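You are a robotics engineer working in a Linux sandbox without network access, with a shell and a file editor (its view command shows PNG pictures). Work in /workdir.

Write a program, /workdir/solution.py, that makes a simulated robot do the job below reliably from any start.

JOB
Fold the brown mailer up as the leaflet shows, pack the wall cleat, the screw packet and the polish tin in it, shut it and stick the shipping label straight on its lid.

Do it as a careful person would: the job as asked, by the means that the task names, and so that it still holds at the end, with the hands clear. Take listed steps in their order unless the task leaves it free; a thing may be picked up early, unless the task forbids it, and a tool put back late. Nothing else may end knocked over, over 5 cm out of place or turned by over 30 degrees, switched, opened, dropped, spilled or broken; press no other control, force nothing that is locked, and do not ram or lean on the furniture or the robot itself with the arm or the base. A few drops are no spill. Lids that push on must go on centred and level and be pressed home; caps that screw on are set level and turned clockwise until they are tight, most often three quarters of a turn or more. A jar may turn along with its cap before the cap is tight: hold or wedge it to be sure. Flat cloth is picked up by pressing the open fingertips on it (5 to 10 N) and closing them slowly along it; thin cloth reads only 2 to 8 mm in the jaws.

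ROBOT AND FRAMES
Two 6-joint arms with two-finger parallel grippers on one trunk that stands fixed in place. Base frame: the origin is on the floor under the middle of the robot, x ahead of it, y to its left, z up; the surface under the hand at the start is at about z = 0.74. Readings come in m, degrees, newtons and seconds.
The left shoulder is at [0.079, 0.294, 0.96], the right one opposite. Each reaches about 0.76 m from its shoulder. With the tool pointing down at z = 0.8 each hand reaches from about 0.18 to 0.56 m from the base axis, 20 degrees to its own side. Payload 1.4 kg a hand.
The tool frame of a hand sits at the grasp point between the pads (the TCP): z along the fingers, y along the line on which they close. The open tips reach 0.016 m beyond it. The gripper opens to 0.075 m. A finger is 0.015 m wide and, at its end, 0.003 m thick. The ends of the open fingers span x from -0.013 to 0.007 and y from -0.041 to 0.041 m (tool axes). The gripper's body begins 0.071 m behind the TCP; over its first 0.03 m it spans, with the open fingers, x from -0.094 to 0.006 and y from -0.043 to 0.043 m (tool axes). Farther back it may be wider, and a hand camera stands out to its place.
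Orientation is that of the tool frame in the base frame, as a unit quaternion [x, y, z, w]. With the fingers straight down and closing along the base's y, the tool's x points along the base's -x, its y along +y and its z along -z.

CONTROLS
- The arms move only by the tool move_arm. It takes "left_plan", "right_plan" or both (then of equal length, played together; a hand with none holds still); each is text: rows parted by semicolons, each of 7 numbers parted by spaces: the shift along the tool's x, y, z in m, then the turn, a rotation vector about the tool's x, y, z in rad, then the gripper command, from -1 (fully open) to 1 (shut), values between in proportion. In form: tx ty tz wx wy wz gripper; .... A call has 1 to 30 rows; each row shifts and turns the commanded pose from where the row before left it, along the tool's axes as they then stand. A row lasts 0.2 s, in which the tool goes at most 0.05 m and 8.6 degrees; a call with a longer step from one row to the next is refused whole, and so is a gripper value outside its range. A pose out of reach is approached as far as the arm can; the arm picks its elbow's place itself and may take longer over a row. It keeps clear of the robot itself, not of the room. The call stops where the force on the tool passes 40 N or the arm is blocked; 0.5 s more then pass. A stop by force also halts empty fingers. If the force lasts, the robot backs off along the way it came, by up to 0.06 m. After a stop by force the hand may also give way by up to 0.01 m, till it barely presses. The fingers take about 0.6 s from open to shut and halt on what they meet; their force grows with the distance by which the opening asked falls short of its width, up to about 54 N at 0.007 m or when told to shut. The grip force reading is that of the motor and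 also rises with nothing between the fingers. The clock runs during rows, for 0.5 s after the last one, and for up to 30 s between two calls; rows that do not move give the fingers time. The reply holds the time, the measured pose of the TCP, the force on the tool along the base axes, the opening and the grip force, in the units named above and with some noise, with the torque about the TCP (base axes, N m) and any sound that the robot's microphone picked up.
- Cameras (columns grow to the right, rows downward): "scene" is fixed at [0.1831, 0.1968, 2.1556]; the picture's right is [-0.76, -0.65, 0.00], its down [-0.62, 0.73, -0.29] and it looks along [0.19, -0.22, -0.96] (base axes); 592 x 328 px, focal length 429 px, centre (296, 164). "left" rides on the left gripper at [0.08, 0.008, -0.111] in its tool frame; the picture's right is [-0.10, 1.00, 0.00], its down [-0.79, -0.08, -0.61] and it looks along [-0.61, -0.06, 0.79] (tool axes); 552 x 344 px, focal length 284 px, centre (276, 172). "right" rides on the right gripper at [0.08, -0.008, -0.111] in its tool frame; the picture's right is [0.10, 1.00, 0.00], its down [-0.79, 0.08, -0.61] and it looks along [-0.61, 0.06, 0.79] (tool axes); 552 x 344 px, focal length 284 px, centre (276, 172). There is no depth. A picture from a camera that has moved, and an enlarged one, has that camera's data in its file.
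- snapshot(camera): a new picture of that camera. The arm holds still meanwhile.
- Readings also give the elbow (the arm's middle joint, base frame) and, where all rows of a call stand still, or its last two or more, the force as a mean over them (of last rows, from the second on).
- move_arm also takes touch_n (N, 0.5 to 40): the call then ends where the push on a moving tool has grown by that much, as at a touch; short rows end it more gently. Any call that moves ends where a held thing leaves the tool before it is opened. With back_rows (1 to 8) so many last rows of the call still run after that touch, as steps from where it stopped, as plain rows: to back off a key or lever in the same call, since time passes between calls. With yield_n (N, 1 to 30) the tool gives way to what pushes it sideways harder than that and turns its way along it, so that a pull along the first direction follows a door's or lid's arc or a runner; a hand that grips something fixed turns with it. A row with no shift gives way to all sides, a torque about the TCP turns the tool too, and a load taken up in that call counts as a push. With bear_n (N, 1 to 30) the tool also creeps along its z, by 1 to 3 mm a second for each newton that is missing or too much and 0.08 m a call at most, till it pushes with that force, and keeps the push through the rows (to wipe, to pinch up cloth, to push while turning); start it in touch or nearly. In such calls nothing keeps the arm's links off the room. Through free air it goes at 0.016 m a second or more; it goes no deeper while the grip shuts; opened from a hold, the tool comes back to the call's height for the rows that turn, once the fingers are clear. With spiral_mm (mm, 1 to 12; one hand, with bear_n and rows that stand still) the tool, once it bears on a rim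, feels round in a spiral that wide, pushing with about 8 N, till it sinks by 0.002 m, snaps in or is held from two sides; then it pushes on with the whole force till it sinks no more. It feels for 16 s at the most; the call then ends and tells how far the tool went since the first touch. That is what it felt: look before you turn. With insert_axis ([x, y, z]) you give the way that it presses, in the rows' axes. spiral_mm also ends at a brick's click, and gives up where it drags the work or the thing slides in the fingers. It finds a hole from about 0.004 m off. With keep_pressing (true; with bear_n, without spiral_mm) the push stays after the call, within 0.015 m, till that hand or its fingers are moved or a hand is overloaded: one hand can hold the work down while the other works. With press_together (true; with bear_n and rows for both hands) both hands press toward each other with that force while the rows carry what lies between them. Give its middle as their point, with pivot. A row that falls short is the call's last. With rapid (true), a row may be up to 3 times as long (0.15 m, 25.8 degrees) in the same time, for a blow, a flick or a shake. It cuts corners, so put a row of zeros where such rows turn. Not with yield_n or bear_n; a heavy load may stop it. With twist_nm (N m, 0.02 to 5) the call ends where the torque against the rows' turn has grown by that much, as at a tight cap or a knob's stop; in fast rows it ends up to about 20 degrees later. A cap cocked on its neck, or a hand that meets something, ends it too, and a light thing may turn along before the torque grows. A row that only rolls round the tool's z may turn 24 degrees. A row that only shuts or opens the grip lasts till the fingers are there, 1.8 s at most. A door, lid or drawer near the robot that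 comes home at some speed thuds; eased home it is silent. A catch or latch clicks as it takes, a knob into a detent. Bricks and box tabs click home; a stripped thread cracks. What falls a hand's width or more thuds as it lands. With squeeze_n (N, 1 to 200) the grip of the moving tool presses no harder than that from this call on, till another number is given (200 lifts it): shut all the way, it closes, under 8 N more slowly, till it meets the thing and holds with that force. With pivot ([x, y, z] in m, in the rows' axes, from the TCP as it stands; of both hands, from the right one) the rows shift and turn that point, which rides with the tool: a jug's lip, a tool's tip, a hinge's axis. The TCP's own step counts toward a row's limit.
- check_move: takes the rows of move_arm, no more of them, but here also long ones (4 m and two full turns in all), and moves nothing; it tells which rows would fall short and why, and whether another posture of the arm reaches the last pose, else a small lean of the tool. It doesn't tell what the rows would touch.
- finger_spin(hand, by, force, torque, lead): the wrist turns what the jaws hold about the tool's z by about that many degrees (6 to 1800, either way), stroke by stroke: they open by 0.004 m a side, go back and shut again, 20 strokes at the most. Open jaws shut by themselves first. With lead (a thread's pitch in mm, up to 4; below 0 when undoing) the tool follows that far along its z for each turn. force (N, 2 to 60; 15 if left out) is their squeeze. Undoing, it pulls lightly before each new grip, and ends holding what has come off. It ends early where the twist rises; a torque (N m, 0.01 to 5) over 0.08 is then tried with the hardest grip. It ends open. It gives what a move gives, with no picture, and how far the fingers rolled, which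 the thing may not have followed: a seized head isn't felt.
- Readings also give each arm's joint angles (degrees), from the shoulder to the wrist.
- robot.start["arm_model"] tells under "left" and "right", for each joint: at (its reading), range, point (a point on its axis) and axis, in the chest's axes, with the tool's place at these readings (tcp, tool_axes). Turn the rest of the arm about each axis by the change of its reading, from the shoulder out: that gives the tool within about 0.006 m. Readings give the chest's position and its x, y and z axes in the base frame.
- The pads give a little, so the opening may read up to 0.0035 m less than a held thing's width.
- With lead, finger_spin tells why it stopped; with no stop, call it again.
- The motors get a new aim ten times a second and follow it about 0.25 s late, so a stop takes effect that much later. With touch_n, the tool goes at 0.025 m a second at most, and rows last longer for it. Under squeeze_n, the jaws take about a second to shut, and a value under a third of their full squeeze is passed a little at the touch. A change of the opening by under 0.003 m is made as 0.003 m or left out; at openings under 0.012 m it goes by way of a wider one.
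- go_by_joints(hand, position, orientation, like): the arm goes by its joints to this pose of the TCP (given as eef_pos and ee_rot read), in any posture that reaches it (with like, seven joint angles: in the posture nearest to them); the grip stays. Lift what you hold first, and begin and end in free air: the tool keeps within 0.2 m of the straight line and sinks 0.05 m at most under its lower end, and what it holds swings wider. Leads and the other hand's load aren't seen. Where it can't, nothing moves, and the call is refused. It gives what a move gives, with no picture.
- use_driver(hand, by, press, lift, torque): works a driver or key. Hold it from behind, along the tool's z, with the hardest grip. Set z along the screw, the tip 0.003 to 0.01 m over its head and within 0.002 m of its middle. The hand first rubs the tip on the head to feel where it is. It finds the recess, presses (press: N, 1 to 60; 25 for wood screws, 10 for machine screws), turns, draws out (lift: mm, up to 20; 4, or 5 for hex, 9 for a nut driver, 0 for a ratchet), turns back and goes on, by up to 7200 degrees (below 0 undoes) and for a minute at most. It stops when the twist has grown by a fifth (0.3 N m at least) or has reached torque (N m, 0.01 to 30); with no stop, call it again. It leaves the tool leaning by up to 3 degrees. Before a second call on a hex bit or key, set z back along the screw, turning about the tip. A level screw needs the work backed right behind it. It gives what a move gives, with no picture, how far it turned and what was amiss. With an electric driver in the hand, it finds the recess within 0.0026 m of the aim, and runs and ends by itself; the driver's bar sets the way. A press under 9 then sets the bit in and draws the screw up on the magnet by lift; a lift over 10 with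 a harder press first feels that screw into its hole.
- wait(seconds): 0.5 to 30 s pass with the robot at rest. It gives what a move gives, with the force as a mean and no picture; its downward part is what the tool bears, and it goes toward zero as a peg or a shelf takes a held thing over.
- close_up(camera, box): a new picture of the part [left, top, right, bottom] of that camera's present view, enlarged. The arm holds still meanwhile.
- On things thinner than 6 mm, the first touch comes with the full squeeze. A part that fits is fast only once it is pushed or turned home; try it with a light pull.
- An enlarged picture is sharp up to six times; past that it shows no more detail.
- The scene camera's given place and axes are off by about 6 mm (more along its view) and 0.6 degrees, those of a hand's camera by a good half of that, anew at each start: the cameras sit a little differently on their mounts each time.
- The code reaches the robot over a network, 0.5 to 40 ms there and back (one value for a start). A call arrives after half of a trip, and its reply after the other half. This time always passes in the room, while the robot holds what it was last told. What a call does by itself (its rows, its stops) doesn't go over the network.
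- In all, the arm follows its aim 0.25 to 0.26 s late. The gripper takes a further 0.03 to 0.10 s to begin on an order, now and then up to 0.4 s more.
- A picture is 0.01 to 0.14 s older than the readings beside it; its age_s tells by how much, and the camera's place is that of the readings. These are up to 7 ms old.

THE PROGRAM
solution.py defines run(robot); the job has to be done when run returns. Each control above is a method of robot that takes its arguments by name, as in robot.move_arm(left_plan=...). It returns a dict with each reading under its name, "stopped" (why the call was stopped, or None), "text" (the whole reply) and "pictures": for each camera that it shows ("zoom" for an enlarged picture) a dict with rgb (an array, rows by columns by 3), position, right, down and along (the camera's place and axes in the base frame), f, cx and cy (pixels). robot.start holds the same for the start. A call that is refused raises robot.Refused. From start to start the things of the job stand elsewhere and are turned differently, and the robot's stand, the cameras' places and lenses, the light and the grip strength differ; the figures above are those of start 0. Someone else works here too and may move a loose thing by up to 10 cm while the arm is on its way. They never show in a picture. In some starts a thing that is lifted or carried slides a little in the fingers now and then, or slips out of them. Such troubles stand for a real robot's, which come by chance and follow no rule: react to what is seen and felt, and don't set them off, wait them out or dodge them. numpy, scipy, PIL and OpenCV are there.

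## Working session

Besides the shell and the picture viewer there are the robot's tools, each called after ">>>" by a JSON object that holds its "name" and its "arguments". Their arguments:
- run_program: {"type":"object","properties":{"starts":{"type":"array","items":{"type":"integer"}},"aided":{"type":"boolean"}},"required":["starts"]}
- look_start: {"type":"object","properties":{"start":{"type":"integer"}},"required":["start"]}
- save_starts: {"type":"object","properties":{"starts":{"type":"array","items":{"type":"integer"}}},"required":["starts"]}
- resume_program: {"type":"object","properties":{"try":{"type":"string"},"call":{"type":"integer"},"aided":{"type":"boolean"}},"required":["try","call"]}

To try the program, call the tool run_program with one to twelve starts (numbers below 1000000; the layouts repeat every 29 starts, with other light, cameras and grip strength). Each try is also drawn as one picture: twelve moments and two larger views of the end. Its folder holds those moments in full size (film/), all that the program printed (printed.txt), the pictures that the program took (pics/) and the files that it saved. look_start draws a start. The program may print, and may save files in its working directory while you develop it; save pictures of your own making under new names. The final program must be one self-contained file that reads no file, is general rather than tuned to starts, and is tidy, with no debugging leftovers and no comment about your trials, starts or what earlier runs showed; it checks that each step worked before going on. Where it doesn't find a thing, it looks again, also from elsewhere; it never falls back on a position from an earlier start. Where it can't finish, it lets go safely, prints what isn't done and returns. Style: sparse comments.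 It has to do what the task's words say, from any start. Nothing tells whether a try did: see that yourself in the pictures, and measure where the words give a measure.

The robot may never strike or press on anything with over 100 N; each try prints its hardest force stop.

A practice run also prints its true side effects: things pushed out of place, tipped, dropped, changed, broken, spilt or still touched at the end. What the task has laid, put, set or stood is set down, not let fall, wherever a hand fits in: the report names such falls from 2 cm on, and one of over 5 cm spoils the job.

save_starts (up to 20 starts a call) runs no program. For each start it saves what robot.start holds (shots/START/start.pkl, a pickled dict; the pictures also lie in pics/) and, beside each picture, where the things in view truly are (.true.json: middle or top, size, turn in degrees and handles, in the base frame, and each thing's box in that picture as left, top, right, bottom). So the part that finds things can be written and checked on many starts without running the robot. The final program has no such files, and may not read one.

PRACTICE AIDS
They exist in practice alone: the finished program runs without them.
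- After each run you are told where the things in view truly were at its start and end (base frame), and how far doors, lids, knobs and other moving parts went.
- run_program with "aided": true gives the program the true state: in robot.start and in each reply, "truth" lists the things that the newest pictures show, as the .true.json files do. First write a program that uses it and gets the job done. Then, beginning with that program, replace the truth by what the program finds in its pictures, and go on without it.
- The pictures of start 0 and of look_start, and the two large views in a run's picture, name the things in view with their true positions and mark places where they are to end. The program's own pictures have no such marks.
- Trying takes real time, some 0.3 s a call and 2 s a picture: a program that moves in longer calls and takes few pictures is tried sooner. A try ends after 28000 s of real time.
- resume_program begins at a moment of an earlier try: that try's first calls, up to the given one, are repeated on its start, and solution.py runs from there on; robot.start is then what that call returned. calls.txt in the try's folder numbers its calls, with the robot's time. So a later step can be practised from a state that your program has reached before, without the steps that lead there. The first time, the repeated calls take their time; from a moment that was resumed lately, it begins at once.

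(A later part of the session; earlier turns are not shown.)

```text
truly, at the end (base frame, m): brown mailer middle [0.37, -0.021, 0.741], turned -87.0 degrees; shipping label middle [0.443, -0.586, 0.832], turned -100.0 degrees; brown mailer right wall top middle [0.374, -0.121, 0.811], turned to 82.0 degrees (shut 90.0, open 0.0); brown mailer right front ear middle [0.338, -0.123, 0.775], turned to 89.6 degrees (shut 90.0, open 0.0); brown mailer right outer wall middle [0.375, -0.125, 0.776], turned to 89.7 degrees (shut 90.0, open 0.0); brown mailer right inner wall middle [0.374, -0.117, 0.777], turned to 97.3 degrees (shut 90.0, open 0.0); brown mailer right lid wing middle [0.374, -0.112, 0.782], turned to 92.0 degrees (shut 90.0, open 0.0); brown mailer left wall top middle [0.365, 0.079, 0.811], turned to 80.6 degrees (shut 90.0, open 0.0); brown mailer left outer wall middle [0.365, 0.082, 0.776], turned to 89.7 degrees (shut 90.0, open 0.0); brown mailer left lid wing middle [0.365, 0.07, 0.782], turned to 91.6 degrees (shut 90.0, open 0.0); brown mailer lid middle [0.37, -0.021, 0.808], turned to 91.0 degrees (shut 90.0, open 0.0); brown mailer front wall middle [0.304, -0.024, 0.776], turned to 89.3 degrees (shut 90.0, open 0.0); brown mailer tuck flap middle [0.307, -0.024, 0.775], turned to 88.6 degrees (shut 90.0, open 0.0); brown mailer back wall middle [0.434, -0.018, 0.776], turned to 91.0 degrees (shut 90.0, open 0.0); label feeder middle [0.482, -0.594, 0.777], turned -101.0 degrees; fence lock lever middle [0.69, 0.36, 0.935], turned to -0.0 degrees (shut 0.0, open 75.0)
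truly, parts that move: brown mailer front wall turns from 90 (shut) to 0 (open) degrees: 0 at the start, -0.1 to 145.4 on the way, 89.3 at the end; brown mailer right front ear turns from 90 (shut) to 0 (open) degrees: -0 at the start, -24.6 to 172 on the way, 89.6 at the end; brown mailer right outer wall turns from 90 (shut) to 0 (open) degrees: 0 at the start, 0 to 90.4 on the way, 89.7 at the end; brown mailer right wall top turns from 90 (shut) to 0 (open) degrees: 0 at the start, -0.2 to 98.2 on the way, 82 at the end; brown mailer left front ear turns from 90 (shut) to 0 (open) degrees: -0 at the start, -24.6 to 172 on the way, 89.6 at the end; brown mailer right inner wall turns from 90 (shut) to 0 (open) degrees: 0 at the start, 0 to 108 on the way, 97.3 at the end; brown mailer left outer wall turns from 90 (shut) to 0 (open) degrees: 0 at the start, -0.2 to 90.4 on the way, 89.7 at the end; brown mailer back wall turns from 90 (shut) to 0 (open) degrees: -0 at the start, -0 to 92 on the way, 91 at the end
Looking again, as the polish tin is no longer where it was
Looking again, as the label is no longer where it was
Letting go, as the label does not lie straight on the lid
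Not done: sticking on the label

start 2019: the program ran to its end; ended at 885 s after 490 calls; force stops 0; side effects: none; picture: runs/101_start2019/film.png
truly, at the start (base frame, m): brown mailer middle [0.325, -0.031, 0.741], turned -113.0 degrees; wall cleat middle [0.264, 0.273, 0.748], turned 13.0 degrees; brown mailer inside top [0.328, -0.032, 0.743], turned -113.0 degrees; screw packet middle [0.582, 0.302, 0.748], turned -171.0 degrees; polish tin middle [0.461, 0.323, 0.748], turned 50.0 degrees; shipping label middle [0.4, -0.392, 0.815], turned -70.0 degrees; brown mailer right outer wall middle [0.27, -0.158, 0.741], turned to 0.0 degrees (shut 90.0, open 0.0); brown mailer front wall middle [0.233, 0.009, 0.741], turned to 0.0 degrees (shut 90.0, open 0.0); brown mailer right front ear middle [0.183, -0.111, 0.741], turned to -0.0 degrees (shut 90.0, open 0.0); brown mailer right wall top middle [0.255, -0.192, 0.741], turned to 0.0 degrees (shut 90.0, open 0.0); brown mailer back wall middle [0.417, -0.071, 0.741], turned to -0.0 degrees (shut 90.0, open 0.0); brown mailer right back ear middle [0.364, -0.189, 0.741], turned to 0.0 degrees (shut 90.0, open 0.0); brown mailer right inner wall middle [0.24, -0.227, 0.741], turned to 0.0 degrees (shut 90.0, open 0.0); brown mailer left front ear middle [0.285, 0.127, 0.741], turned to -0.0 degrees (shut 90.0, open 0.0); brown mailer left outer wall middle [0.379, 0.096, 0.741], turned to 0.0 degrees (shut 90.0, open 0.0); brown mailer left back ear middle [0.467, 0.049, 0.741], turned to 0.0 degrees (shut 90.0, open 0.0)
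truly, at the end (base frame, m): brown mailer middle [0.371, -0.001, 0.741], turned -85.0 degrees; shipping label middle [0.374, -0.023, 0.81], turned -85.0 degrees; label feeder middle [0.431, -0.381, 0.777], turned -70.0 degrees; brown mailer left wall top middle [0.363, 0.099, 0.811], turned to 79.8 degrees (shut 90.0, open 0.0); brown mailer right wall top middle [0.379, -0.1, 0.811], turned to 80.2 degrees (shut 90.0, open 0.0); brown mailer right front ear middle [0.343, -0.103, 0.775], turned to 89.6 degrees (shut 90.0, open 0.0); brown mailer left outer wall middle [0.363, 0.103, 0.776], turned to 89.7 degrees (shut 90.0, open 0.0); brown mailer left inner wall middle [0.363, 0.096, 0.778], turned to 99.5 degrees (shut 90.0, open 0.0); brown mailer left lid wing middle [0.364, 0.09, 0.782], turned to 92.2 degrees (shut 90.0, open 0.0); brown mailer right outer wall middle [0.379, -0.104, 0.776], turned to 89.7 degrees (shut 90.0, open 0.0); brown mailer right inner wall middle [0.379, -0.097, 0.778], turned to 99.1 degrees (shut 90.0, open 0.0); brown mailer right lid wing middle [0.378, -0.091, 0.782], turned to 92.3 degrees (shut 90.0, open 0.0); brown mailer lid middle [0.371, -0.001, 0.808], turned to 91.1 degrees (shut 90.0, open 0.0); brown mailer front wall middle [0.305, -0.006, 0.776], turned to 89.4 degrees (shut 90.0, open 0.0); fence lock lever middle [0.59, 0.51, 0.935], turned to -0.0 degrees (shut 0.0, open 75.0); brown mailer tuck flap middle [0.308, -0.006, 0.775], turned to 88.6 degrees (shut 90.0, open 0.0)
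truly, parts that move: brown mailer right outer wall turns from 90 (shut) to 0 (open) degrees: 0 at the start, 0 to 90.4 on the way, 89.7 at the end; brown mailer front wall turns from 90 (shut) to 0 (open) degrees: 0 at the start, 0 to 147.4 on the way, 89.4 at the end; brown mailer right front ear turns from 90 (shut) to 0 (open) degrees: -0 at the start, -28.8 to 172 on the way, 89.6 at the end; brown mailer right wall top turns from 90 (shut) to 0 (open) degrees: 0 at the start, 0 to 98 on the way, 80.2 at the end; brown mailer back wall turns from 90 (shut) to 0 (open) degrees: -0 at the start, -0.1 to 92 on the way, 91 at the end; brown mailer right back ear turns from 90 (shut) to 0 (open) degrees: 0 at the start, 0 to 172 on the way, 89.6 at the end; brown mailer right inner wall turns from 90 (shut) to 0 (open) degrees: 0 at the start, 0 to 109 on the way, 99.1 at the end; brown mailer left front ear turns from 90 (shut) to 0 (open) degrees: -0 at the start, -28.8 to 172 on the way, 89.6 at the end
The mailer is folded, packed, shut and labelled.

start 2020: the program ran to its end; ended at 887 s after 493 calls; force stops 0; side effects: none; picture: runs/101_start2020/film.png
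truly, at the start (base frame, m): brown mailer middle [0.347, 0.007, 0.741], turned -119.0 degrees; wall cleat middle [0.266, 0.359, 0.748], turned -53.0 degrees; brown mailer inside top [0.35, 0.005, 0.743], turned -119.0 degrees; screw packet middle [0.591, 0.237, 0.748], turned 155.0 degrees; polish tin middle [0.472, 0.348, 0.748], turned -30.0 degrees; shipping label middle [0.394, -0.358, 0.815], turned -76.0 degrees; brown mailer right outer wall middle [0.28, -0.114, 0.741], turned to 0.0 degrees (shut 90.0, open 0.0); brown mailer right front ear middle [0.197, -0.058, 0.741], turned to -0.0 degrees (shut 90.0, open 0.0); brown mailer left front ear middle [0.323, 0.168, 0.741], turned to -0.0 degrees (shut 90.0, open 0.0); brown mailer right wall top middle [0.261, -0.147, 0.741], turned to 0.0 degrees (shut 90.0, open 0.0); brown mailer front wall middle [0.259, 0.055, 0.741], turned to 0.0 degrees (shut 90.0, open 0.0); brown mailer right inner wall middle [0.243, -0.179, 0.741], turned to 0.0 degrees (shut 90.0, open 0.0); brown mailer left wall top middle [0.432, 0.161, 0.741], turned to 0.0 degrees (shut 90.0, open 0.0); brown mailer right back ear middle [0.37, -0.154, 0.741], turned to 0.0 degrees (shut 90.0, open 0.0); brown mailer left inner wall middle [0.45, 0.193, 0.741], turned to 0.0 degrees (shut 90.0, open 0.0); brown mailer left outer wall middle [0.414, 0.128, 0.741], turned to 0.0 degrees (shut 90.0, open 0.0)
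truly, at the end (base frame, m): shipping label middle [0.374, -0.02, 0.81], turned -87.0 degrees; label feeder middle [0.426, -0.35, 0.777], turned -76.0 degrees; brown mailer left wall top middle [0.369, 0.102, 0.811], turned to 80.1 degrees (shut 90.0, open 0.0); brown mailer right wall top middle [0.379, -0.098, 0.811], turned to 79.4 degrees (shut 90.0, open 0.0); brown mailer left outer wall middle [0.368, 0.105, 0.776], turned to 89.7 degrees (shut 90.0, open 0.0); brown mailer right front ear middle [0.343, -0.1, 0.775], turned to 89.6 degrees (shut 90.0, open 0.0); brown mailer left inner wall middle [0.369, 0.098, 0.778], turned to 99.3 degrees (shut 90.0, open 0.0); brown mailer left lid wing middle [0.369, 0.093, 0.782], turned to 92.3 degrees (shut 90.0, open 0.0); brown mailer right outer wall middle [0.379, -0.101, 0.776], turned to 89.7 degrees (shut 90.0, open 0.0); brown mailer right inner wall middle [0.379, -0.094, 0.778], turned to 99.9 degrees (shut 90.0, open 0.0); brown mailer right lid wing middle [0.379, -0.089, 0.782], turned to 92.3 degrees (shut 90.0, open 0.0); fence lock lever middle [0.54, 0.56, 0.935], turned to -0.0 degrees (shut 0.0, open 75.0); brown mailer lid middle [0.374, 0.002, 0.808], turned to 91.0 degrees (shut 90.0, open 0.0); brown mailer front wall middle [0.308, -0.002, 0.776], turned to 89.3 degrees (shut 90.0, open 0.0); brown mailer tuck flap middle [0.311, -0.002, 0.775], turned to 88.6 degrees (shut 90.0, open 0.0); brown mailer back wall middle [0.439, 0.005, 0.776], turned to 91.1 degrees (shut 90.0, open 0.0)
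truly, parts that move: brown mailer right outer wall turns from 90 (shut) to 0 (open) degrees: 0 at the start, 0 to 90.4 on the way, 89.7 at the end; brown mailer right front ear turns from 90 (shut) to 0 (open) degrees: -0 at the start, -28.4 to 172 on the way, 89.6 at the end; brown mailer left front ear turns from 90 (shut) to 0 (open) degrees: -0 at the start, -28.4 to 172 on the way, 89.6 at the end; brown mailer right wall top turns from 90 (shut) to 0 (open) degrees: 0 at the start, 0 to 91.2 on the way, 79.4 at the end; brown mailer front wall turns from 90 (shut) to 0 (open) degrees: 0 at the start, 0 to 147.3 on the way, 89.3 at the end; brown mailer right inner wall turns from 90 (shut) to 0 (open) degrees: 0 at the start, 0 to 111.1 on the way, 99.9 at the end; brown mailer left wall top turns from 90 (shut) to 0 (open) degrees: 0 at the start, -0.3 to 98.1 on the way, 80.1 at the end; brown mailer right back ear turns from 90 (shut) to 0 (open) degrees: 0 at the start, 0 to 172 on the way, 89.6 at the end
The mailer is folded, packed, shut and labelled.

start 2021: the program ran to its end; ended at 998 s after 573 calls; force stops 0; side effects: none; picture: runs/101_start2021/film.png
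truly, at the start (base frame, m): brown mailer middle [0.321, -0.055, 0.741], turned -95.0 degrees; wall cleat middle [0.297, 0.3, 0.748], turned -31.0 degrees; brown mailer inside top [0.325, -0.056, 0.743], turned -95.0 degrees; screw packet middle [0.604, 0.186, 0.748], turned -148.0 degrees; polish tin middle [0.421, 0.269, 0.748], turned 176.0 degrees; shipping label middle [0.31, -0.445, 0.815], turned -61.0 degrees; brown mailer left inner wall middle [0.339, 0.157, 0.741], turned to 0.0 degrees (shut 90.0, open 0.0); brown mailer left wall top middle [0.336, 0.12, 0.741], turned to 0.0 degrees (shut 90.0, open 0.0); brown mailer right outer wall middle [0.309, -0.193, 0.741], turned to 0.0 degrees (shut 90.0, open 0.0); brown mailer left outer wall middle [0.333, 0.082, 0.741], turned to 0.0 degrees (shut 90.0, open 0.0); brown mailer back wall middle [0.421, -0.064, 0.741], turned to -0.0 degrees (shut 90.0, open 0.0); brown mailer front wall middle [0.221, -0.047, 0.741], turned to 0.0 degrees (shut 90.0, open 0.0); brown mailer right back ear middle [0.408, -0.193, 0.741], turned to 0.0 degrees (shut 90.0, open 0.0); brown mailer right wall top middle [0.305, -0.231, 0.741], turned to 0.0 degrees (shut 90.0, open 0.0); brown mailer right front ear middle [0.211, -0.176, 0.741], turned to -0.0 degrees (shut 90.0, open 0.0); brown mailer left back ear middle [0.43, 0.065, 0.741], turned to 0.0 degrees (shut 90.0, open 0.0)
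truly, at the end (base frame, m): brown mailer middle [0.432, -0.001, 0.741], turned -50.0 degrees; shipping label middle [0.444, -0.018, 0.81], turned -49.0 degrees; label feeder middle [0.339, -0.429, 0.777], turned -61.0 degrees; brown mailer left wall top middle [0.367, 0.076, 0.811], turned to 80.2 degrees (shut 90.0, open 0.0); brown mailer left outer wall middle [0.365, 0.078, 0.776], turned to 89.7 degrees (shut 90.0, open 0.0); brown mailer left inner wall middle [0.369, 0.073, 0.778], turned to 99.1 degrees (shut 90.0, open 0.0); brown mailer left lid wing middle [0.373, 0.069, 0.782], turned to 92.7 degrees (shut 90.0, open 0.0); brown mailer front wall middle [0.381, -0.043, 0.776], turned to 89.3 degrees (shut 90.0, open 0.0); brown mailer tuck flap middle [0.384, -0.041, 0.775], turned to 88.6 degrees (shut 90.0, open 0.0); brown mailer right wall top middle [0.497, -0.077, 0.811], turned to 79.8 degrees (shut 90.0, open 0.0); fence lock lever middle [0.59, 0.51, 0.935], turned to -0.0 degrees (shut 0.0, open 75.0); brown mailer right lid wing middle [0.491, -0.07, 0.782], turned to 92.9 degrees (shut 90.0, open 0.0); brown mailer right inner wall middle [0.494, -0.074, 0.778], turned to 99.5 degrees (shut 90.0, open 0.0); brown mailer right outer wall middle [0.499, -0.08, 0.776], turned to 89.7 degrees (shut 90.0, open 0.0); brown mailer lid middle [0.432, 0.0, 0.808], turned to 91.0 degrees (shut 90.0, open 0.0); brown mailer back wall middle [0.481, 0.041, 0.776], turned to 91.0 degrees (shut 90.0, open 0.0)
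truly, parts that move: brown mailer left inner wall turns from 90 (shut) to 0 (open) degrees: 0 at the start, 0 to 109.4 on the way, 99.1 at the end; brown mailer left wall top turns from 90 (shut) to 0 (open) degrees: 0 at the start, 0 to 97.9 on the way, 80.2 at the end; brown mailer right outer wall turns from 90 (shut) to 0 (open) degrees: 0 at the start, 0 to 90.4 on the way, 89.7 at the end; brown mailer left outer wall turns from 90 (shut) to 0 (open) degrees: 0 at the start, 0 to 90.4 on the way, 89.7 at the end; brown mailer back wall turns from 90 (shut) to 0 (open) degrees: -0 at the start, -0 to 92 on the way, 91 at the end; brown mailer front wall turns from 90 (shut) to 0 (open) degrees: 0 at the start, 0 to 148.7 on the way, 89.3 at the end; brown mailer right back ear turns from 90 (shut) to 0 (open) degrees: 0 at the start, 0 to 172 on the way, 89.6 at the end; brown mailer right wall top turns from 90 (shut) to 0 (open) degrees: 0 at the start, -0.2 to 91.3 on the way, 79.8 at the end
The mailer is folded, packed, shut and labelled.

start 2022: the program ran to its end; ended at 907 s after 526 calls; force stops 0; side effects: none; picture: runs/101_start2022/film.png
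truly, at the start (base frame, m): brown mailer middle [0.38, -0.075, 0.741], turned -105.0 degrees; wall cleat middle [0.368, 0.291, 0.748], turned -76.0 degrees; brown mailer inside top [0.384, -0.076, 0.743], turned -105.0 degrees; screw packet middle [0.583, 0.116, 0.748], turned -13.0 degrees; polish tin middle [0.547, 0.244, 0.748], turned -89.0 degrees; shipping label middle [0.382, -0.481, 0.815], turned -90.0 degrees; brown mailer right front ear middle [0.251, -0.174, 0.741], turned to -0.0 degrees (shut 90.0, open 0.0); brown mailer right outer wall middle [0.344, -0.208, 0.741], turned to 0.0 degrees (shut 90.0, open 0.0); brown mailer front wall middle [0.284, -0.049, 0.741], turned to 0.0 degrees (shut 90.0, open 0.0); brown mailer right wall top middle [0.334, -0.245, 0.741], turned to 0.0 degrees (shut 90.0, open 0.0); brown mailer right inner wall middle [0.325, -0.281, 0.741], turned to 0.0 degrees (shut 90.0, open 0.0); brown mailer right back ear middle [0.442, -0.226, 0.741], turned to 0.0 degrees (shut 90.0, open 0.0); brown mailer back wall middle [0.477, -0.101, 0.741], turned to -0.0 degrees (shut 90.0, open 0.0); brown mailer left front ear middle [0.318, 0.076, 0.741], turned to -0.0 degrees (shut 90.0, open 0.0); brown mailer left outer wall middle [0.416, 0.058, 0.741], turned to 0.0 degrees (shut 90.0, open 0.0); brown mailer left back ear middle [0.509, 0.024, 0.741], turned to 0.0 degrees (shut 90.0, open 0.0)
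truly, at the end (base frame, m): brown mailer middle [0.374, 0.004, 0.741], turned -87.0 degrees; shipping label middle [0.373, -0.016, 0.81], turned -86.0 degrees; brown mailer left wall top middle [0.369, 0.104, 0.811], turned to 79.9 degrees (shut 90.0, open 0.0); label feeder middle [0.415, -0.481, 0.777], turned -90.0 degrees; brown mailer right wall top middle [0.38, -0.096, 0.811], turned to 81.6 degrees (shut 90.0, open 0.0); brown mailer left front ear middle [0.332, 0.102, 0.775], turned to 89.6 degrees (shut 90.0, open 0.0); brown mailer left outer wall middle [0.368, 0.108, 0.776], turned to 89.7 degrees (shut 90.0, open 0.0); brown mailer right front ear middle [0.344, -0.098, 0.775], turned to 89.6 degrees (shut 90.0, open 0.0); brown mailer left inner wall middle [0.369, 0.1, 0.778], turned to 99.4 degrees (shut 90.0, open 0.0); brown mailer left lid wing middle [0.369, 0.095, 0.782], turned to 92.4 degrees (shut 90.0, open 0.0); brown mailer right outer wall middle [0.38, -0.099, 0.776], turned to 89.7 degrees (shut 90.0, open 0.0); brown mailer right inner wall middle [0.38, -0.092, 0.777], turned to 97.7 degrees (shut 90.0, open 0.0); brown mailer right lid wing middle [0.38, -0.087, 0.782], turned to 92.5 degrees (shut 90.0, open 0.0); brown mailer lid middle [0.375, 0.004, 0.808], turned to 91.0 degrees (shut 90.0, open 0.0); brown mailer front wall middle [0.309, 0.0, 0.776], turned to 89.3 degrees (shut 90.0, open 0.0); brown mailer tuck flap middle [0.312, 0.001, 0.775], turned to 88.6 degrees (shut 90.0, open 0.0)
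truly, parts that move: brown mailer right front ear turns from 90 (shut) to 0 (open) degrees: -0 at the start, -23.8 to 172 on the way, 89.6 at the end; brown mailer right outer wall turns from 90 (shut) to 0 (open) degrees: 0 at the start, 0 to 90.4 on the way, 89.7 at the end; brown mailer front wall turns from 90 (shut) to 0 (open) degrees: 0 at the start, 0 to 145.1 on the way, 89.3 at the end; brown mailer right wall top turns from 90 (shut) to 0 (open) degrees: 0 at the start, 0 to 98 on the way, 81.6 at the end; brown mailer right inner wall turns from 90 (shut) to 0 (open) degrees: 0 at the start, 0 to 110 on the way, 97.7 at the end; brown mailer right back ear turns from 90 (shut) to 0 (open) degrees: 0 at the start, 0 to 172 on the way, 89.6 at the end; brown mailer back wall turns from 90 (shut) to 0 (open) degrees: -0 at the start, -0 to 92 on the way, 91 at the end; brown mailer left front ear turns from 90 (shut) to 0 (open) degrees: -0 at the start, -23.8 to 172 on the way, 89.6 at the end
The mailer is folded, packed, shut and labelled.

start 2023: the program ran to its end; ended at 980 s after 560 calls; force stops 0; side effects: none; picture: runs/101_start2023/film.png
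truly, at the start (base frame, m): brown mailer middle [0.515, -0.177, 0.741], turned -14.0 degrees; wall cleat middle [0.331, 0.3, 0.748], turned -175.0 degrees; brown mailer inside top [0.516, -0.174, 0.743], turned -14.0 degrees; screw packet middle [0.587, 0.233, 0.748], turned -179.0 degrees; polish tin middle [0.481, 0.326, 0.748], turned -159.0 degrees; shipping label middle [0.34, -0.44, 0.815], turned -67.0 degrees; label feeder middle [0.37, -0.427, 0.777], turned -67.0 degrees; brown mailer left front ear middle [0.365, -0.241, 0.741], turned to -0.0 degrees (shut 90.0, open 0.0); brown mailer front wall middle [0.491, -0.274, 0.741], turned to 0.0 degrees (shut 90.0, open 0.0); fence lock lever middle [0.64, 0.51, 0.935], turned to -0.0 degrees (shut 0.0, open 75.0); brown mailer left wall top middle [0.345, -0.134, 0.741], turned to 0.0 degrees (shut 90.0, open 0.0); brown mailer left inner wall middle [0.309, -0.125, 0.741], turned to 0.0 degrees (shut 90.0, open 0.0); brown mailer left outer wall middle [0.382, -0.143, 0.741], turned to 0.0 degrees (shut 90.0, open 0.0); brown mailer right front ear middle [0.616, -0.305, 0.741], turned to -0.0 degrees (shut 90.0, open 0.0)
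truly, at the end (base frame, m): brown mailer middle [0.429, -0.003, 0.741], turned -50.0 degrees; shipping label middle [0.442, -0.021, 0.81], turned -49.0 degrees; label feeder middle [0.37, -0.427, 0.777], turned -67.0 degrees; brown mailer left wall top middle [0.365, 0.074, 0.811], turned to 80.4 degrees (shut 90.0, open 0.0); brown mailer left outer wall middle [0.363, 0.076, 0.776], turned to 89.7 degrees (shut 90.0, open 0.0); brown mailer left inner wall middle [0.367, 0.071, 0.778], turned to 98.9 degrees (shut 90.0, open 0.0); brown mailer left lid wing middle [0.371, 0.067, 0.782], turned to 92.4 degrees (shut 90.0, open 0.0); brown mailer right front ear middle [0.465, -0.103, 0.775], turned to 89.6 degrees (shut 90.0, open 0.0); brown mailer front wall middle [0.379, -0.045, 0.776], turned to 89.4 degrees (shut 90.0, open 0.0); brown mailer tuck flap middle [0.381, -0.043, 0.775], turned to 88.6 degrees (shut 90.0, open 0.0); brown mailer right wall top middle [0.493, -0.08, 0.811], turned to 80.3 degrees (shut 90.0, open 0.0); brown mailer right lid wing middle [0.488, -0.073, 0.782], turned to 92.8 degrees (shut 90.0, open 0.0); brown mailer right outer wall middle [0.495, -0.083, 0.776], turned to 89.7 degrees (shut 90.0, open 0.0); brown mailer right inner wall middle [0.491, -0.077, 0.778], turned to 99.0 degrees (shut 90.0, open 0.0); brown mailer lid middle [0.429, -0.003, 0.808], turned to 91.1 degrees (shut 90.0, open 0.0); brown mailer back wall middle [0.479, 0.038, 0.776], turned to 91.0 degrees (shut 90.0, open 0.0)
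truly, parts that move: brown mailer left front ear turns from 90 (shut) to 0 (open) degrees: -0 at the start, -30.7 to 172 on the way, 89.6 at the end; brown mailer front wall turns from 90 (shut) to 0 (open) degrees: 0 at the start, 0 to 147.8 on the way, 89.4 at the end; fence lock lever turns from 0 (shut) to 75 (open) degrees: -0 at the start, -0 to -0 on the way, -0 at the end; brown mailer left wall top turns from 90 (shut) to 0 (open) degrees: 0 at the start, 0 to 98.8 on the way, 80.4 at the end; brown mailer left inner wall turns from 90 (shut) to 0 (open) degrees: 0 at the start, 0 to 111.1 on the way, 98.9 at the end; brown mailer left outer wall turns from 90 (shut) to 0 (open) degrees: 0 at the start, -0.3 to 90.4 on the way, 89.7 at the end; brown mailer right front ear turns from 90 (shut) to 0 (open) degrees: -0 at the start, -30.7 to 172 on the way, 89.6 at the end; brown mailer left back ear turns from 90 (shut) to 0 (open) degrees: 0 at the start, 0 to 172 on the way, 89.6 at the end
The mailer is folded, packed, shut and labelled.

start 2024: the program ran to its end; ended at 970 s after 540 calls; force stops 0; side effects: none; picture: runs/101_start2024/film.png
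truly, at the start (base frame, m): brown mailer middle [0.253, 0.017, 0.741], turned -80.0 degrees; wall cleat middle [0.333, 0.404, 0.748], turned 107.0 degrees; brown mailer inside top [0.257, 0.018, 0.743], turned -80.0 degrees; screw packet middle [0.462, 0.283, 0.748], turned 176.0 degrees; polish tin middle [0.376, 0.279, 0.748], turned 37.0 degrees; shipping label middle [0.263, -0.363, 0.815], turned -118.0 degrees; brown mailer back wall middle [0.352, 0.035, 0.741], turned to -0.0 degrees (shut 90.0, open 0.0); brown mailer right outer wall middle [0.277, -0.119, 0.741], turned to 0.0 degrees (shut 90.0, open 0.0); brown mailer front wall middle [0.155, 0.0, 0.741], turned to 0.0 degrees (shut 90.0, open 0.0); brown mailer right back ear middle [0.373, -0.093, 0.741], turned to 0.0 degrees (shut 90.0, open 0.0); brown mailer right wall top middle [0.284, -0.156, 0.741], turned to 0.0 degrees (shut 90.0, open 0.0); brown mailer right front ear middle [0.179, -0.128, 0.741], turned to -0.0 degrees (shut 90.0, open 0.0); brown mailer left outer wall middle [0.229, 0.153, 0.741], turned to 0.0 degrees (shut 90.0, open 0.0); brown mailer left inner wall middle [0.216, 0.227, 0.741], turned to 0.0 degrees (shut 90.0, open 0.0); brown mailer left back ear middle [0.327, 0.162, 0.741], turned to 0.0 degrees (shut 90.0, open 0.0); brown mailer right inner wall middle [0.291, -0.193, 0.741], turned to 0.0 degrees (shut 90.0, open 0.0)
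truly, at the end (base frame, m): shipping label middle [0.376, -0.024, 0.81], turned -85.0 degrees; label feeder middle [0.292, -0.378, 0.777], turned -118.0 degrees; brown mailer left wall top middle [0.367, 0.099, 0.811], turned to 80.1 degrees (shut 90.0, open 0.0); brown mailer right wall top middle [0.381, -0.101, 0.811], turned to 79.8 degrees (shut 90.0, open 0.0); brown mailer right front ear middle [0.345, -0.103, 0.775], turned to 89.6 degrees (shut 90.0, open 0.0); brown mailer left outer wall middle [0.367, 0.102, 0.776], turned to 89.7 degrees (shut 90.0, open 0.0); brown mailer right outer wall middle [0.381, -0.104, 0.776], turned to 89.7 degrees (shut 90.0, open 0.0); brown mailer left inner wall middle [0.367, 0.095, 0.778], turned to 99.2 degrees (shut 90.0, open 0.0); brown mailer left lid wing middle [0.368, 0.09, 0.782], turned to 92.4 degrees (shut 90.0, open 0.0); brown mailer right inner wall middle [0.381, -0.097, 0.778], turned to 99.5 degrees (shut 90.0, open 0.0); brown mailer right lid wing middle [0.381, -0.091, 0.782], turned to 92.7 degrees (shut 90.0, open 0.0); fence lock lever middle [0.54, 0.56, 0.935], turned to -0.0 degrees (shut 0.0, open 75.0); brown mailer front wall middle [0.308, -0.005, 0.776], turned to 89.4 degrees (shut 90.0, open 0.0); brown mailer lid middle [0.374, -0.001, 0.808], turned to 91.1 degrees (shut 90.0, open 0.0); brown mailer tuck flap middle [0.311, -0.005, 0.775], turned to 88.6 degrees (shut 90.0, open 0.0); brown mailer back wall middle [0.439, 0.004, 0.776], turned to 91.0 degrees (shut 90.0, open 0.0)
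truly, parts that move: brown mailer back wall turns from 90 (shut) to 0 (open) degrees: -0 at the start, -0 to 92 on the way, 91 at the end; brown mailer right outer wall turns from 90 (shut) to 0 (open) degrees: 0 at the start, 0 to 90.4 on the way, 89.7 at the end; brown mailer front wall turns from 90 (shut) to 0 (open) degrees: 0 at the start, 0 to 152.6 on the way, 89.4 at the end; brown mailer right back ear turns from 90 (shut) to 0 (open) degrees: 0 at the start, 0 to 172 on the way, 89.6 at the end; brown mailer right wall top turns from 90 (shut) to 0 (open) degrees: 0 at the start, -0.3 to 89.4 on the way, 79.8 at the end; brown mailer right front ear turns from 90 (shut) to 0 (open) degrees: -0 at the start, -50.1 to 172 on the way, 89.6 at the end; brown mailer left outer wall turns from 90 (shut) to 0 (open) degrees: 0 at the start, 0 to 90.4 on the way, 89.7 at the end; brown mailer left inner wall turns from 90 (shut) to 0 (open) degrees: 0 at the start, 0 to 110.4 on the way, 99.2 at the end
The mailer is folded, packed, shut and labelled.
```

```bash
cd /workdir && cat src/j_label.py; ls runs/101_start2015/pics/*.png | tail -22 | xargs -n1 basename | paste -sd' '; ls runs/101_start2018/pics/*.png | tail -40 | xargs -n1 basename | paste -sd' '
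```

```text
# ---------------------------------------------------------------- labelling

LABEL_SPOT = pose(None, vec(20, 0, 69.5) * MM)
FOLD = -16.7  # where the label's free end bends (mm from its middle)
CREEP = 6 * MM  # how far the label's edge slides on before it sticks


class Pinch:
    """How the right hand holds the label's near end: its roll and sideways lean, and how deep the jaws take it (mm)."""

    def __init__(self, roll, lean):
        self.roll, self.lean, self.depth = roll, lean, 15

    def at(self, frame, slope, y, z, off=0):
        """The pose with the fingers sloping down toward a label's far end, their tips off mm above a place."""
        R = frame[:3, :3] @ turn(EX, 90 - slope) @ turn(EY, self.lean) @ turn(EZ, self.roll) @ axes(-EZ, -EY)
        place = vec(np.clip(0.8 * self.lean, -28, 28), y + off * sind(slope), z + off * cosd(slope))
        return tool(R, apply(frame, place * MM))

    def lifting(self, label, slope):
        """Poses and jaw widths with which the lower finger lifts the label's free end until the jaws hold it."""
        wide = min((self.depth * sind(slope) + 10) / cosd(slope) + 2, 74)
        shallow = min(self.depth, (wide * cosd(slope) - 10) / sind(slope))  # keeps the upper finger off the feeder

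        def jaws(share, jaw, off, back=0):
            angle, depth = slope * share, np.interp(share, (0.35, 0.8), (shallow, self.depth))
            y, z = vec(FOLD - back, 0) + (50 + FOLD) * vec(-cosd(angle), sind(angle)) + depth * vec(cosd(slope), -sind(slope))
            return self.at(label, slope, y, z, off * cosd(slope) + jaw / 2), jaw * MM

        return ([jaws(0, wide, 0, 8 + shallow * cosd(slope)), jaws(0, wide, 0)]
                + [jaws(share, np.interp(share, (0.4, 1), (wide, 12)), 3) for share in np.linspace(0.125, 1, 8)]
                + [jaws(1, jaw, 2.4) for jaw in (8, 4, 0)])

    def bowed(self, frame, slope, share):
        """The pose that holds the label with its far end down, from flat (0) to just touching (1)."""
        low, free = vec(50 - FOLD, 0) + (50 + FOLD - self.depth) * vec(cosd(slope), sind(slope)), 100 - self.depth
        angle = np.interp(share, (0, 1), (np.degrees(np.arctan2(low[1], low[0])) + 2, hanging(slope)))
        reach = np.interp(share, (0, 0.5, 1), (norm(low), 0.3 * norm(low) + 0.7 * free, free))
        return self.at(frame, slope, 50 - reach * cosd(angle), reach * sind(angle))

    def leaving(self, frame, slope):
        return [self.at(frame, slope, y, z) for y, z in ((-42, 13), (-56, 10), (-70, 14), (-80, 45))]


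def hanging(slope):
    return slope + 8 * cosd(slope)


def thumb(rig, frame, right):
    """The roomiest pose in which the left hand holds the laid label down beside the right hand, and its room."""
    options = [tool(leaning(yaw, lean), apply(frame, vec(x, 28, 0) * MM), CORNER)
               for yaw in range(-120, 1, 20) for lean in (25, 40) for x in (0, -20, 20)]
    rooms = [min(rig.ease('left', T, None, 0), apart(rig, T, right) - 10, 30) for T in options]
    return options[int(np.argmax(rooms))], max(rooms)


def plan_label(rig, label, box, tried):
    """Chooses the pinch, the slopes to take and to lay the label at, its frame on the lid and the box's place."""
    def room(T, jaw, spare=0):
        return rig.ease('right', T, None, jaw, spare)

    takes = []
    for roll, lean, slope in itertools.product((90, -90), (0, 20, -20, -30, -40, -60), (35, 45, 55, 65, 70, 75)):
        pinch = Pinch(roll, lean)
        least = min(*[room(T, jaw, 12) for T, jaw in pinch.lifting(label, slope)[::3]],
                    room(shifted(pinch.bowed(label, slope, 1), EZ * 0.05), 0))
        if least > 9:
            takes.append((abs(slope - 42) + abs(lean) / 2 + 3 * max(20 - least, 0) + 12 * tried.count((roll, lean, slope)), pinch, slope))
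    places = [(0, box)] + [(25 + abs(yaw + 90) / 4 + 100 * abs(y), on_table(x, box[1, 3] + y, yaw))
                           for x in (0.38, 0.43) for y in (0, -0.05) for yaw in (-90, -70, -50, -110)]
    lays = [(cost + abs(slope - 45) + flip / 4, slope, LABEL_SPOT @ pose(turn(EZ, flip)), place)
            for cost, place in places for slope in (45, 55, 65, 75) for flip in (0, 180)]
    for (_, pinch, take), (_, lay, spot, place) in sorted(itertools.product(takes, lays), key=lambda p: p[0][0] + p[1][0]):
        frame = place @ spot
        low = pinch.bowed(frame, lay, 0)
        poses = [low, shifted(pinch.bowed(frame, lay, 1), EZ * 0.05)] + pinch.leaving(frame, lay)
        if all(room(T, 0.008) > 20 for T in poses) and thumb(rig, frame, low)[1] > 15:
            return pinch, take, lay, spot, place
    raise Trouble('the right hand cannot reach the label')


def take_label(rig, label, pinch, slope):
    """Peels the label off its feeder."""
    first, jaw = pinch.lifting(label, slope)[0]
    travel(rig, 'right', shifted(first, EZ * 0.04 - first[:3, 2] * 0.04), None, jaw)
    extra = settle(rig, 'right', shifted(first, EZ * 0.015), jaw, 3 * MM)
    seen, share = fit_label([rig.look('right')], label, vec(0.004, 0.004, 0.002, 0.005, 0.005, 0.02), (7, 4, 2, 1.5))
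    dbg_note('close', share, gap(label, seen)[:3] * 1000, np.degrees(gap(label, seen)[3:]))
    if share < 0.25:
        raise Trouble('the label is no longer where it was')
    if share > 0.5:
        label = label @ nudge(gap(label, seen) * (1, 1, 1, 0, 0, 1))
    path = pinch.lifting(label, slope)
    extra = settle(rig, 'right', path[0][0], jaw, 1.2 * MM, extra)
    dbg_label(rig, 'ready', label)
    path = [(shifted(T, extra), jaw) for T, jaw in path]
    rig.go('right', *path[1:6], step=0.003, rest=2)
    rig.go('right', *path[6:10], step=0.003, rest=2)
    try:
        rig.go('right', *path[10:], step=0.003, rest=2)
    except Trouble:
        rig.go('right', (rig.goal('right'), 0), rest=3)
    dbg_label(rig, 'pinched', label)
    if rig.width('right') > 8 * MM:
        raise Trouble('the label stands on edge between the jaws')
    rig.go('right', *[shifted(pinch.bowed(label, slope, share), extra) for share in (0.25, 0.5, 0.75, 1)], step=0.004, rest=1)
    rig.go('right', shifted(rig.goal('right'), EZ * 0.05), step=0.015)


def aim_label(rig, pinch, slope, frame):
    """Holds the label over a frame and sees how it sits in the jaws: the frame to steer by, or None where it does not show."""
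    nominal = pinch.bowed(frame, slope, 1)
    travel(rig, 'right', shifted(nominal, EZ * 0.05))
    settle(rig, 'right', shifted(nominal, EZ * 0.02), 0, MM)
    hangs = tool(frame[:3, :3] @ turn(EX, -hanging(slope)), apply(frame, EY * 0.05), EY * 0.05)
    guess = rig.where('right') @ inv(nominal) @ hangs
    for look in (lambda: rig.zoom(apply(guess, flat(rectangle(LABEL))), 0.04), lambda: rig.look('left')):
        view, sd = look(), vec(0.008, 0.012, 0.0001, 0.03, 0.002, 0.06)
        label, share = max((fit_label([view], guess @ pose(None, -EY * deeper), sd, (10, 6, 4, 2, 1.5)) for deeper in (0, 0.012)),
                           key=lambda fit: fit[1])
        slid = gap(guess, label)
        dbg_note('in hand', round(share, 2), slid[:3] * 1000, np.degrees(slid[3:]))
        if share > 0.55:
            pinch.depth = np.clip(pinch.depth - slid[1] / MM, 8, 32)
            return frame @ inv(nudge(slid * (1, 0, 0, 0, 0, 1)))
    return None


def hold_label(rig, frame):
    """Sets the left hand's fingertips on the laid part of the label."""
    T, _ = thumb(rig, frame, rig.where('right'))
    for above in (EZ * 0.02 - T[:3, 2] * 0.04, EZ * 0.02 + EY * 0.07):
        try:
            travel(rig, 'left', shifted(T, above), None, 0)
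            rig.go('left', shifted(T, EZ * 0.012), step=0.015)
            rig.go('left', rig.arm['left'].pushing(T, -EZ * 6), step=0.005, rest=3)
            return
        except Trouble:
            dbg_note('thumb failed')
            rig.go('left', shifted(rig.where('left'), EY * 0.06 + EZ * 0.02), step=0.02)


def lay_label(rig, pinch, slope, frame, aim):
    """Rolls the held label on to the lid from its far edge, holds it down and slides the fingers out."""
    aim = aim @ pose(None, -EY * CREEP)
    travel(rig, 'right', shifted(pinch.bowed(aim, slope, 1), EZ * 0.025))
    extra = settle(rig, 'right', shifted(pinch.bowed(aim, slope, 1), EZ * 0.012), 0, MM)
    rig.go('right', *[shifted(pinch.bowed(aim, slope, share), extra) for share in np.linspace(1, 0, 7)], step=0.004, rest=1)
    dbg_label(rig, 'laid', frame)
    hold_label(rig, frame)
    dbg_note('thumb', apply(inv(frame), apply(rig.where('left'), TIP)) * 1000, rig.force('left'))
    rig.go('right', (rig.goal('right'), 0.008), rest=3)
    rig.go('right', *[shifted(T, extra) for T in pinch.leaving(aim, slope)], step=0.004, rest=1)
    dbg_label(rig, 'left', frame)
    rig.go('left', shifted(rig.where('left'), EZ * 0.03), step=0.01)
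    travel(rig, 'right', parked('right'), None, JAW)


def press_lid(rig, mailer, points):
    """Presses on the shut lid at some points about the label's middle (mm)."""
    spots = [tool(leaning(-50, 20), apply(mailer.place @ LABEL_SPOT, vec(x, y, 0) * MM), CORNER) for x, y in points]
    travel(rig, 'left', shifted(spots[0], EZ * 0.04), None, 0)
    for T in spots:
        above = shifted(T, EZ * 0.012)
        rig.go('left', above, rig.arm['left'].pushing(T, -EZ * 7), step=0.008, rest=2)
        dbg_note('press', tipat(rig, mailer, 'left'), rig.force('left'))
        rig.go('left', above, step=0.01)
    rig.go('left', shifted(rig.goal('left'), EZ * 0.04))
    travel(rig, 'left', parked('left'), None, JAW)
660_right.png 664_right.png 668_right.png 676_zoom.png 681_zoom.png 682_left.png 686_right.png 690_right.png 694_right.png 701_zoom.png 706_zoom.png 707_left.png 711_right.png 715_right.png 726_right.png 729_right.png 739_zoom.png 743_zoom.png 744_left.png 747_right.png 784_zoom.png 785_zoom.png
633_right.png 636_right.png 640_right.png 650_zoom.png 655_zoom.png 656_left.png 659_right.png 663_right.png 666_right.png 671_right.png 680_zoom.png 685_zoom.png 686_left.png 690_right.png 694_right.png 697_right.png 702_right.png 710_zoom.png 715_zoom.png 716_left.png 719_right.png 723_right.png 726_right.png 731_right.png 737_right.png 740_right.png 744_right.png 751_zoom.png 756_zoom.png 757_left.png 760_right.png 764_right.png 767_right.png 773_right.png 782_zoom.png 787_zoom.png 788_left.png 791_right.png 826_zoom.png 827_zoom.png
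```

```bash
cd /workdir && sed -n '/^def fit_label/,$p' src/d_xlabel.py; tail -75 runs/101_start2015/calls.txt | awk '{printf "%s:%s ", $1, substr($4,1,4)}'; echo; tail -130 runs/101_start2018/calls.txt | awk '{printf "%s:%s ", $1, substr($4,1,4)}'
```

```text
def fit_label(views, start, sd, spans=(8, 4, 2, 1.5)):
    """Fits a flat label's pose to its edges (spans in mm); also the share of the edges that fit."""
    corners = flat(rectangle(LABEL))
    points = np.concatenate([np.linspace(a, b, 22)[1:-1] for a, b in zip(corners, np.roll(corners, -1, 0))])
    out = np.repeat([-EY, EX, EY, -EX], 20, 0)
    images = [unprinted(view, start[:3, 3]) for view in views]
    x = np.zeros(6)
    for span in spans:
        T, found = start @ nudge(x * sd), []
        for view, image in zip(views, images):
            s = np.arange(-span - 1, span + 1.01, 0.25)
            line = view.sample(image, view.project(apply(T, points[:, None] + s[:, None] * MM * out[:, None])))
            drop = np.nan_to_num(line[:, :-8] - line[:, 8:]).clip(0)
            peak = (drop * (drop > 0.7 * drop.max(1)[:, None])) ** 2
            offset = peak @ s[4:-4] / (peak.sum(1) + 1e-9)
            ok = drop.max(1) > 0.1 * np.nan_to_num(line).max(1) + 1
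            found.append((view, view.rays(view.project(apply(T, points + offset[:, None] * MM * out)))[ok], ok))

        def misfit(x):
            back, r = inv(start @ nudge(x * sd)), []
            for view, rays, ok in found:
                eye, d = apply(back, view.T[:3, 3]), rays @ back[:3, :3].T
                r.append(((eye - d * eye[2] / d[:, 2:] - points[ok]) * out[ok]).sum(1) / MM)
            return np.concatenate(r)

        x = least_squares(lambda x: np.r_[misfit(x) / (0.2 * span), x], x, loss='cauchy').x
    return start @ nudge(x * sd), (np.abs(misfit(x)) < 1.2).sum() / len(points) / len(views)


class Bench:
    """The free part of the table, up to the leaflet's foot, and the label on its feeder."""

    def __init__(self, views):
        step, low = 5 * MM, vec(0.1, -0.95)
        ground = grid(low, (1.15, 0.75), step, TABLE)
        mat, paper = np.zeros(ground.shape[:2], bool), np.ones(ground.shape[:2], bool)
        for view in views:
            pixels = view.project(ground)
            mat |= view.sample(view.green, pixels, 0) > 0.07
            paper &= (view.sample(view.light, pixels, 0) > 1.35 * MAT.mean()) & (view.sample(view.warm, pixels, 1) < 0.08)
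        mat = cv2.morphologyEx(np.uint8(mat), cv2.MORPH_OPEN, np.ones((3, 3), np.uint8))
        _, parts, stats, _ = cv2.connectedComponentsWithStats(mat)
        mat &= stats[parts, cv2.CC_STAT_AREA] > 500
        x, y = ground[..., 0], ground[..., 1]
        mat &= np.abs(y - (y * mat).sum() / (mat.sum() + 1)) < 0.65
        xs, ys = x[0, mat.sum(0) > 15], y[mat.sum(1) > 15, 0]
        if len(xs) < 50 or len(ys) < 50:
            raise Trouble('the table is not to be seen')
        self.front, self.right = xs[0], ys[0]
        self.left = self.right + np.clip(ys[-1] - ys[0], *MAT_WIDTH)  # the side bench may hide that edge
        paper &= (x > self.front + 0.35) & (x < xs[-1]) & (y > self.right + 0.02) & (y < self.left - 0.02)
        count, parts, stats, _ = cv2.connectedComponentsWithStats(np.uint8(paper))
        self.back = x[parts == 1 + stats[1:, cv2.CC_STAT_AREA].argmax()].min() if count > 1 else xs[-1]
        self.label, self.items, self.sightings = None, {}, {}

    def holds(self, place):
        return self.front - 0.02 < place[0, 3] < self.back + 0.2 and self.right < place[1, 3] < self.left + 0.02

    def clearance(self, centres, radii):
        """The least room between spheres and the feeder, the leaflet and what stands on either side of the table."""
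        x, y, z = centres.T
        rooms = [self.back + 0.35 * (z - TABLE) - x, y - self.right + 0.025,
                 np.max([self.left + 0.05 - y, self.front - 0.02 - x, z - np.where(x > 0.55, 1.0, 0.89)], 0)]
        if self.label is not None:
            p = apply(inv(self.label), centres)
            rooms.append(np.hypot(distance_to(FEEDER, p[:, :2]), p[:, 2].clip(0)))
        return (np.min(rooms, 0) - radii).min()
654:move 655:wait 656:snap 657:move 658:move 659:wait 660:snap 661:move 662:move 663:move 664:move 665:move 666:move 667:move 668:go_b 669:move 670:wait 671:snap 672:move 673:move 674:snap 675:move 676:move 677:move 678:move 679:move 680:move 681:move 682:move 683:go_b 684:clos 685:move 686:move 687:move 688:clos 689:snap 690:move 691:wait 692:snap 693:move 694:move 695:move 696:move 697:move 698:move 699:move 700:move 701:move 702:move 703:move 704:move 705:move 706:move 707:move 708:move 709:move 710:move 711:move 712:move 713:move 714:move 715:move 716:move 717:move 718:move 719:move 720:move 721:move 722:move 723:move 724:move 725:move 726:move 727:clos 728:clos 
641:move 642:wait 643:snap 644:move 645:move 646:move 647:move 648:snap 649:move 650:move 651:move 652:move 653:move 654:move 655:move 656:clos 657:move 658:move 659:move 660:move 661:clos 662:snap 663:move 664:wait 665:snap 666:move 667:move 668:wait 669:snap 670:move 671:wait 672:snap 673:move 674:move 675:move 676:snap 677:move 678:move 679:move 680:move 681:wait 682:snap 683:move 684:wait 685:snap 686:move 687:move 688:move 689:snap 690:move 691:move 692:move 693:move 694:move 695:move 696:clos 697:move 698:move 699:move 700:move 701:clos 702:snap 703:move 704:wait 705:snap 706:move 707:move 708:wait 709:snap 710:move 711:wait 712:snap 713:move 714:move 715:move 716:move 717:snap 718:move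 719:move 720:move 721:move 722:move 723:move 724:move 725:move 726:clos 727:move 728:move 729:move 730:move 731:clos 732:snap 733:move 734:wait 735:snap 736:move 737:move 738:move 739:move 740:move 741:move 742:move 743:move 744:move 745:move 746:move 747:move 748:move 749:move 750:move 751:move 752:move 753:move 754:move 755:move 756:move 757:move 758:move 759:move 760:move 761:move 762:move 763:move 764:move 765:move 766:move 767:move 768:move 769:clos 770:clos 
```

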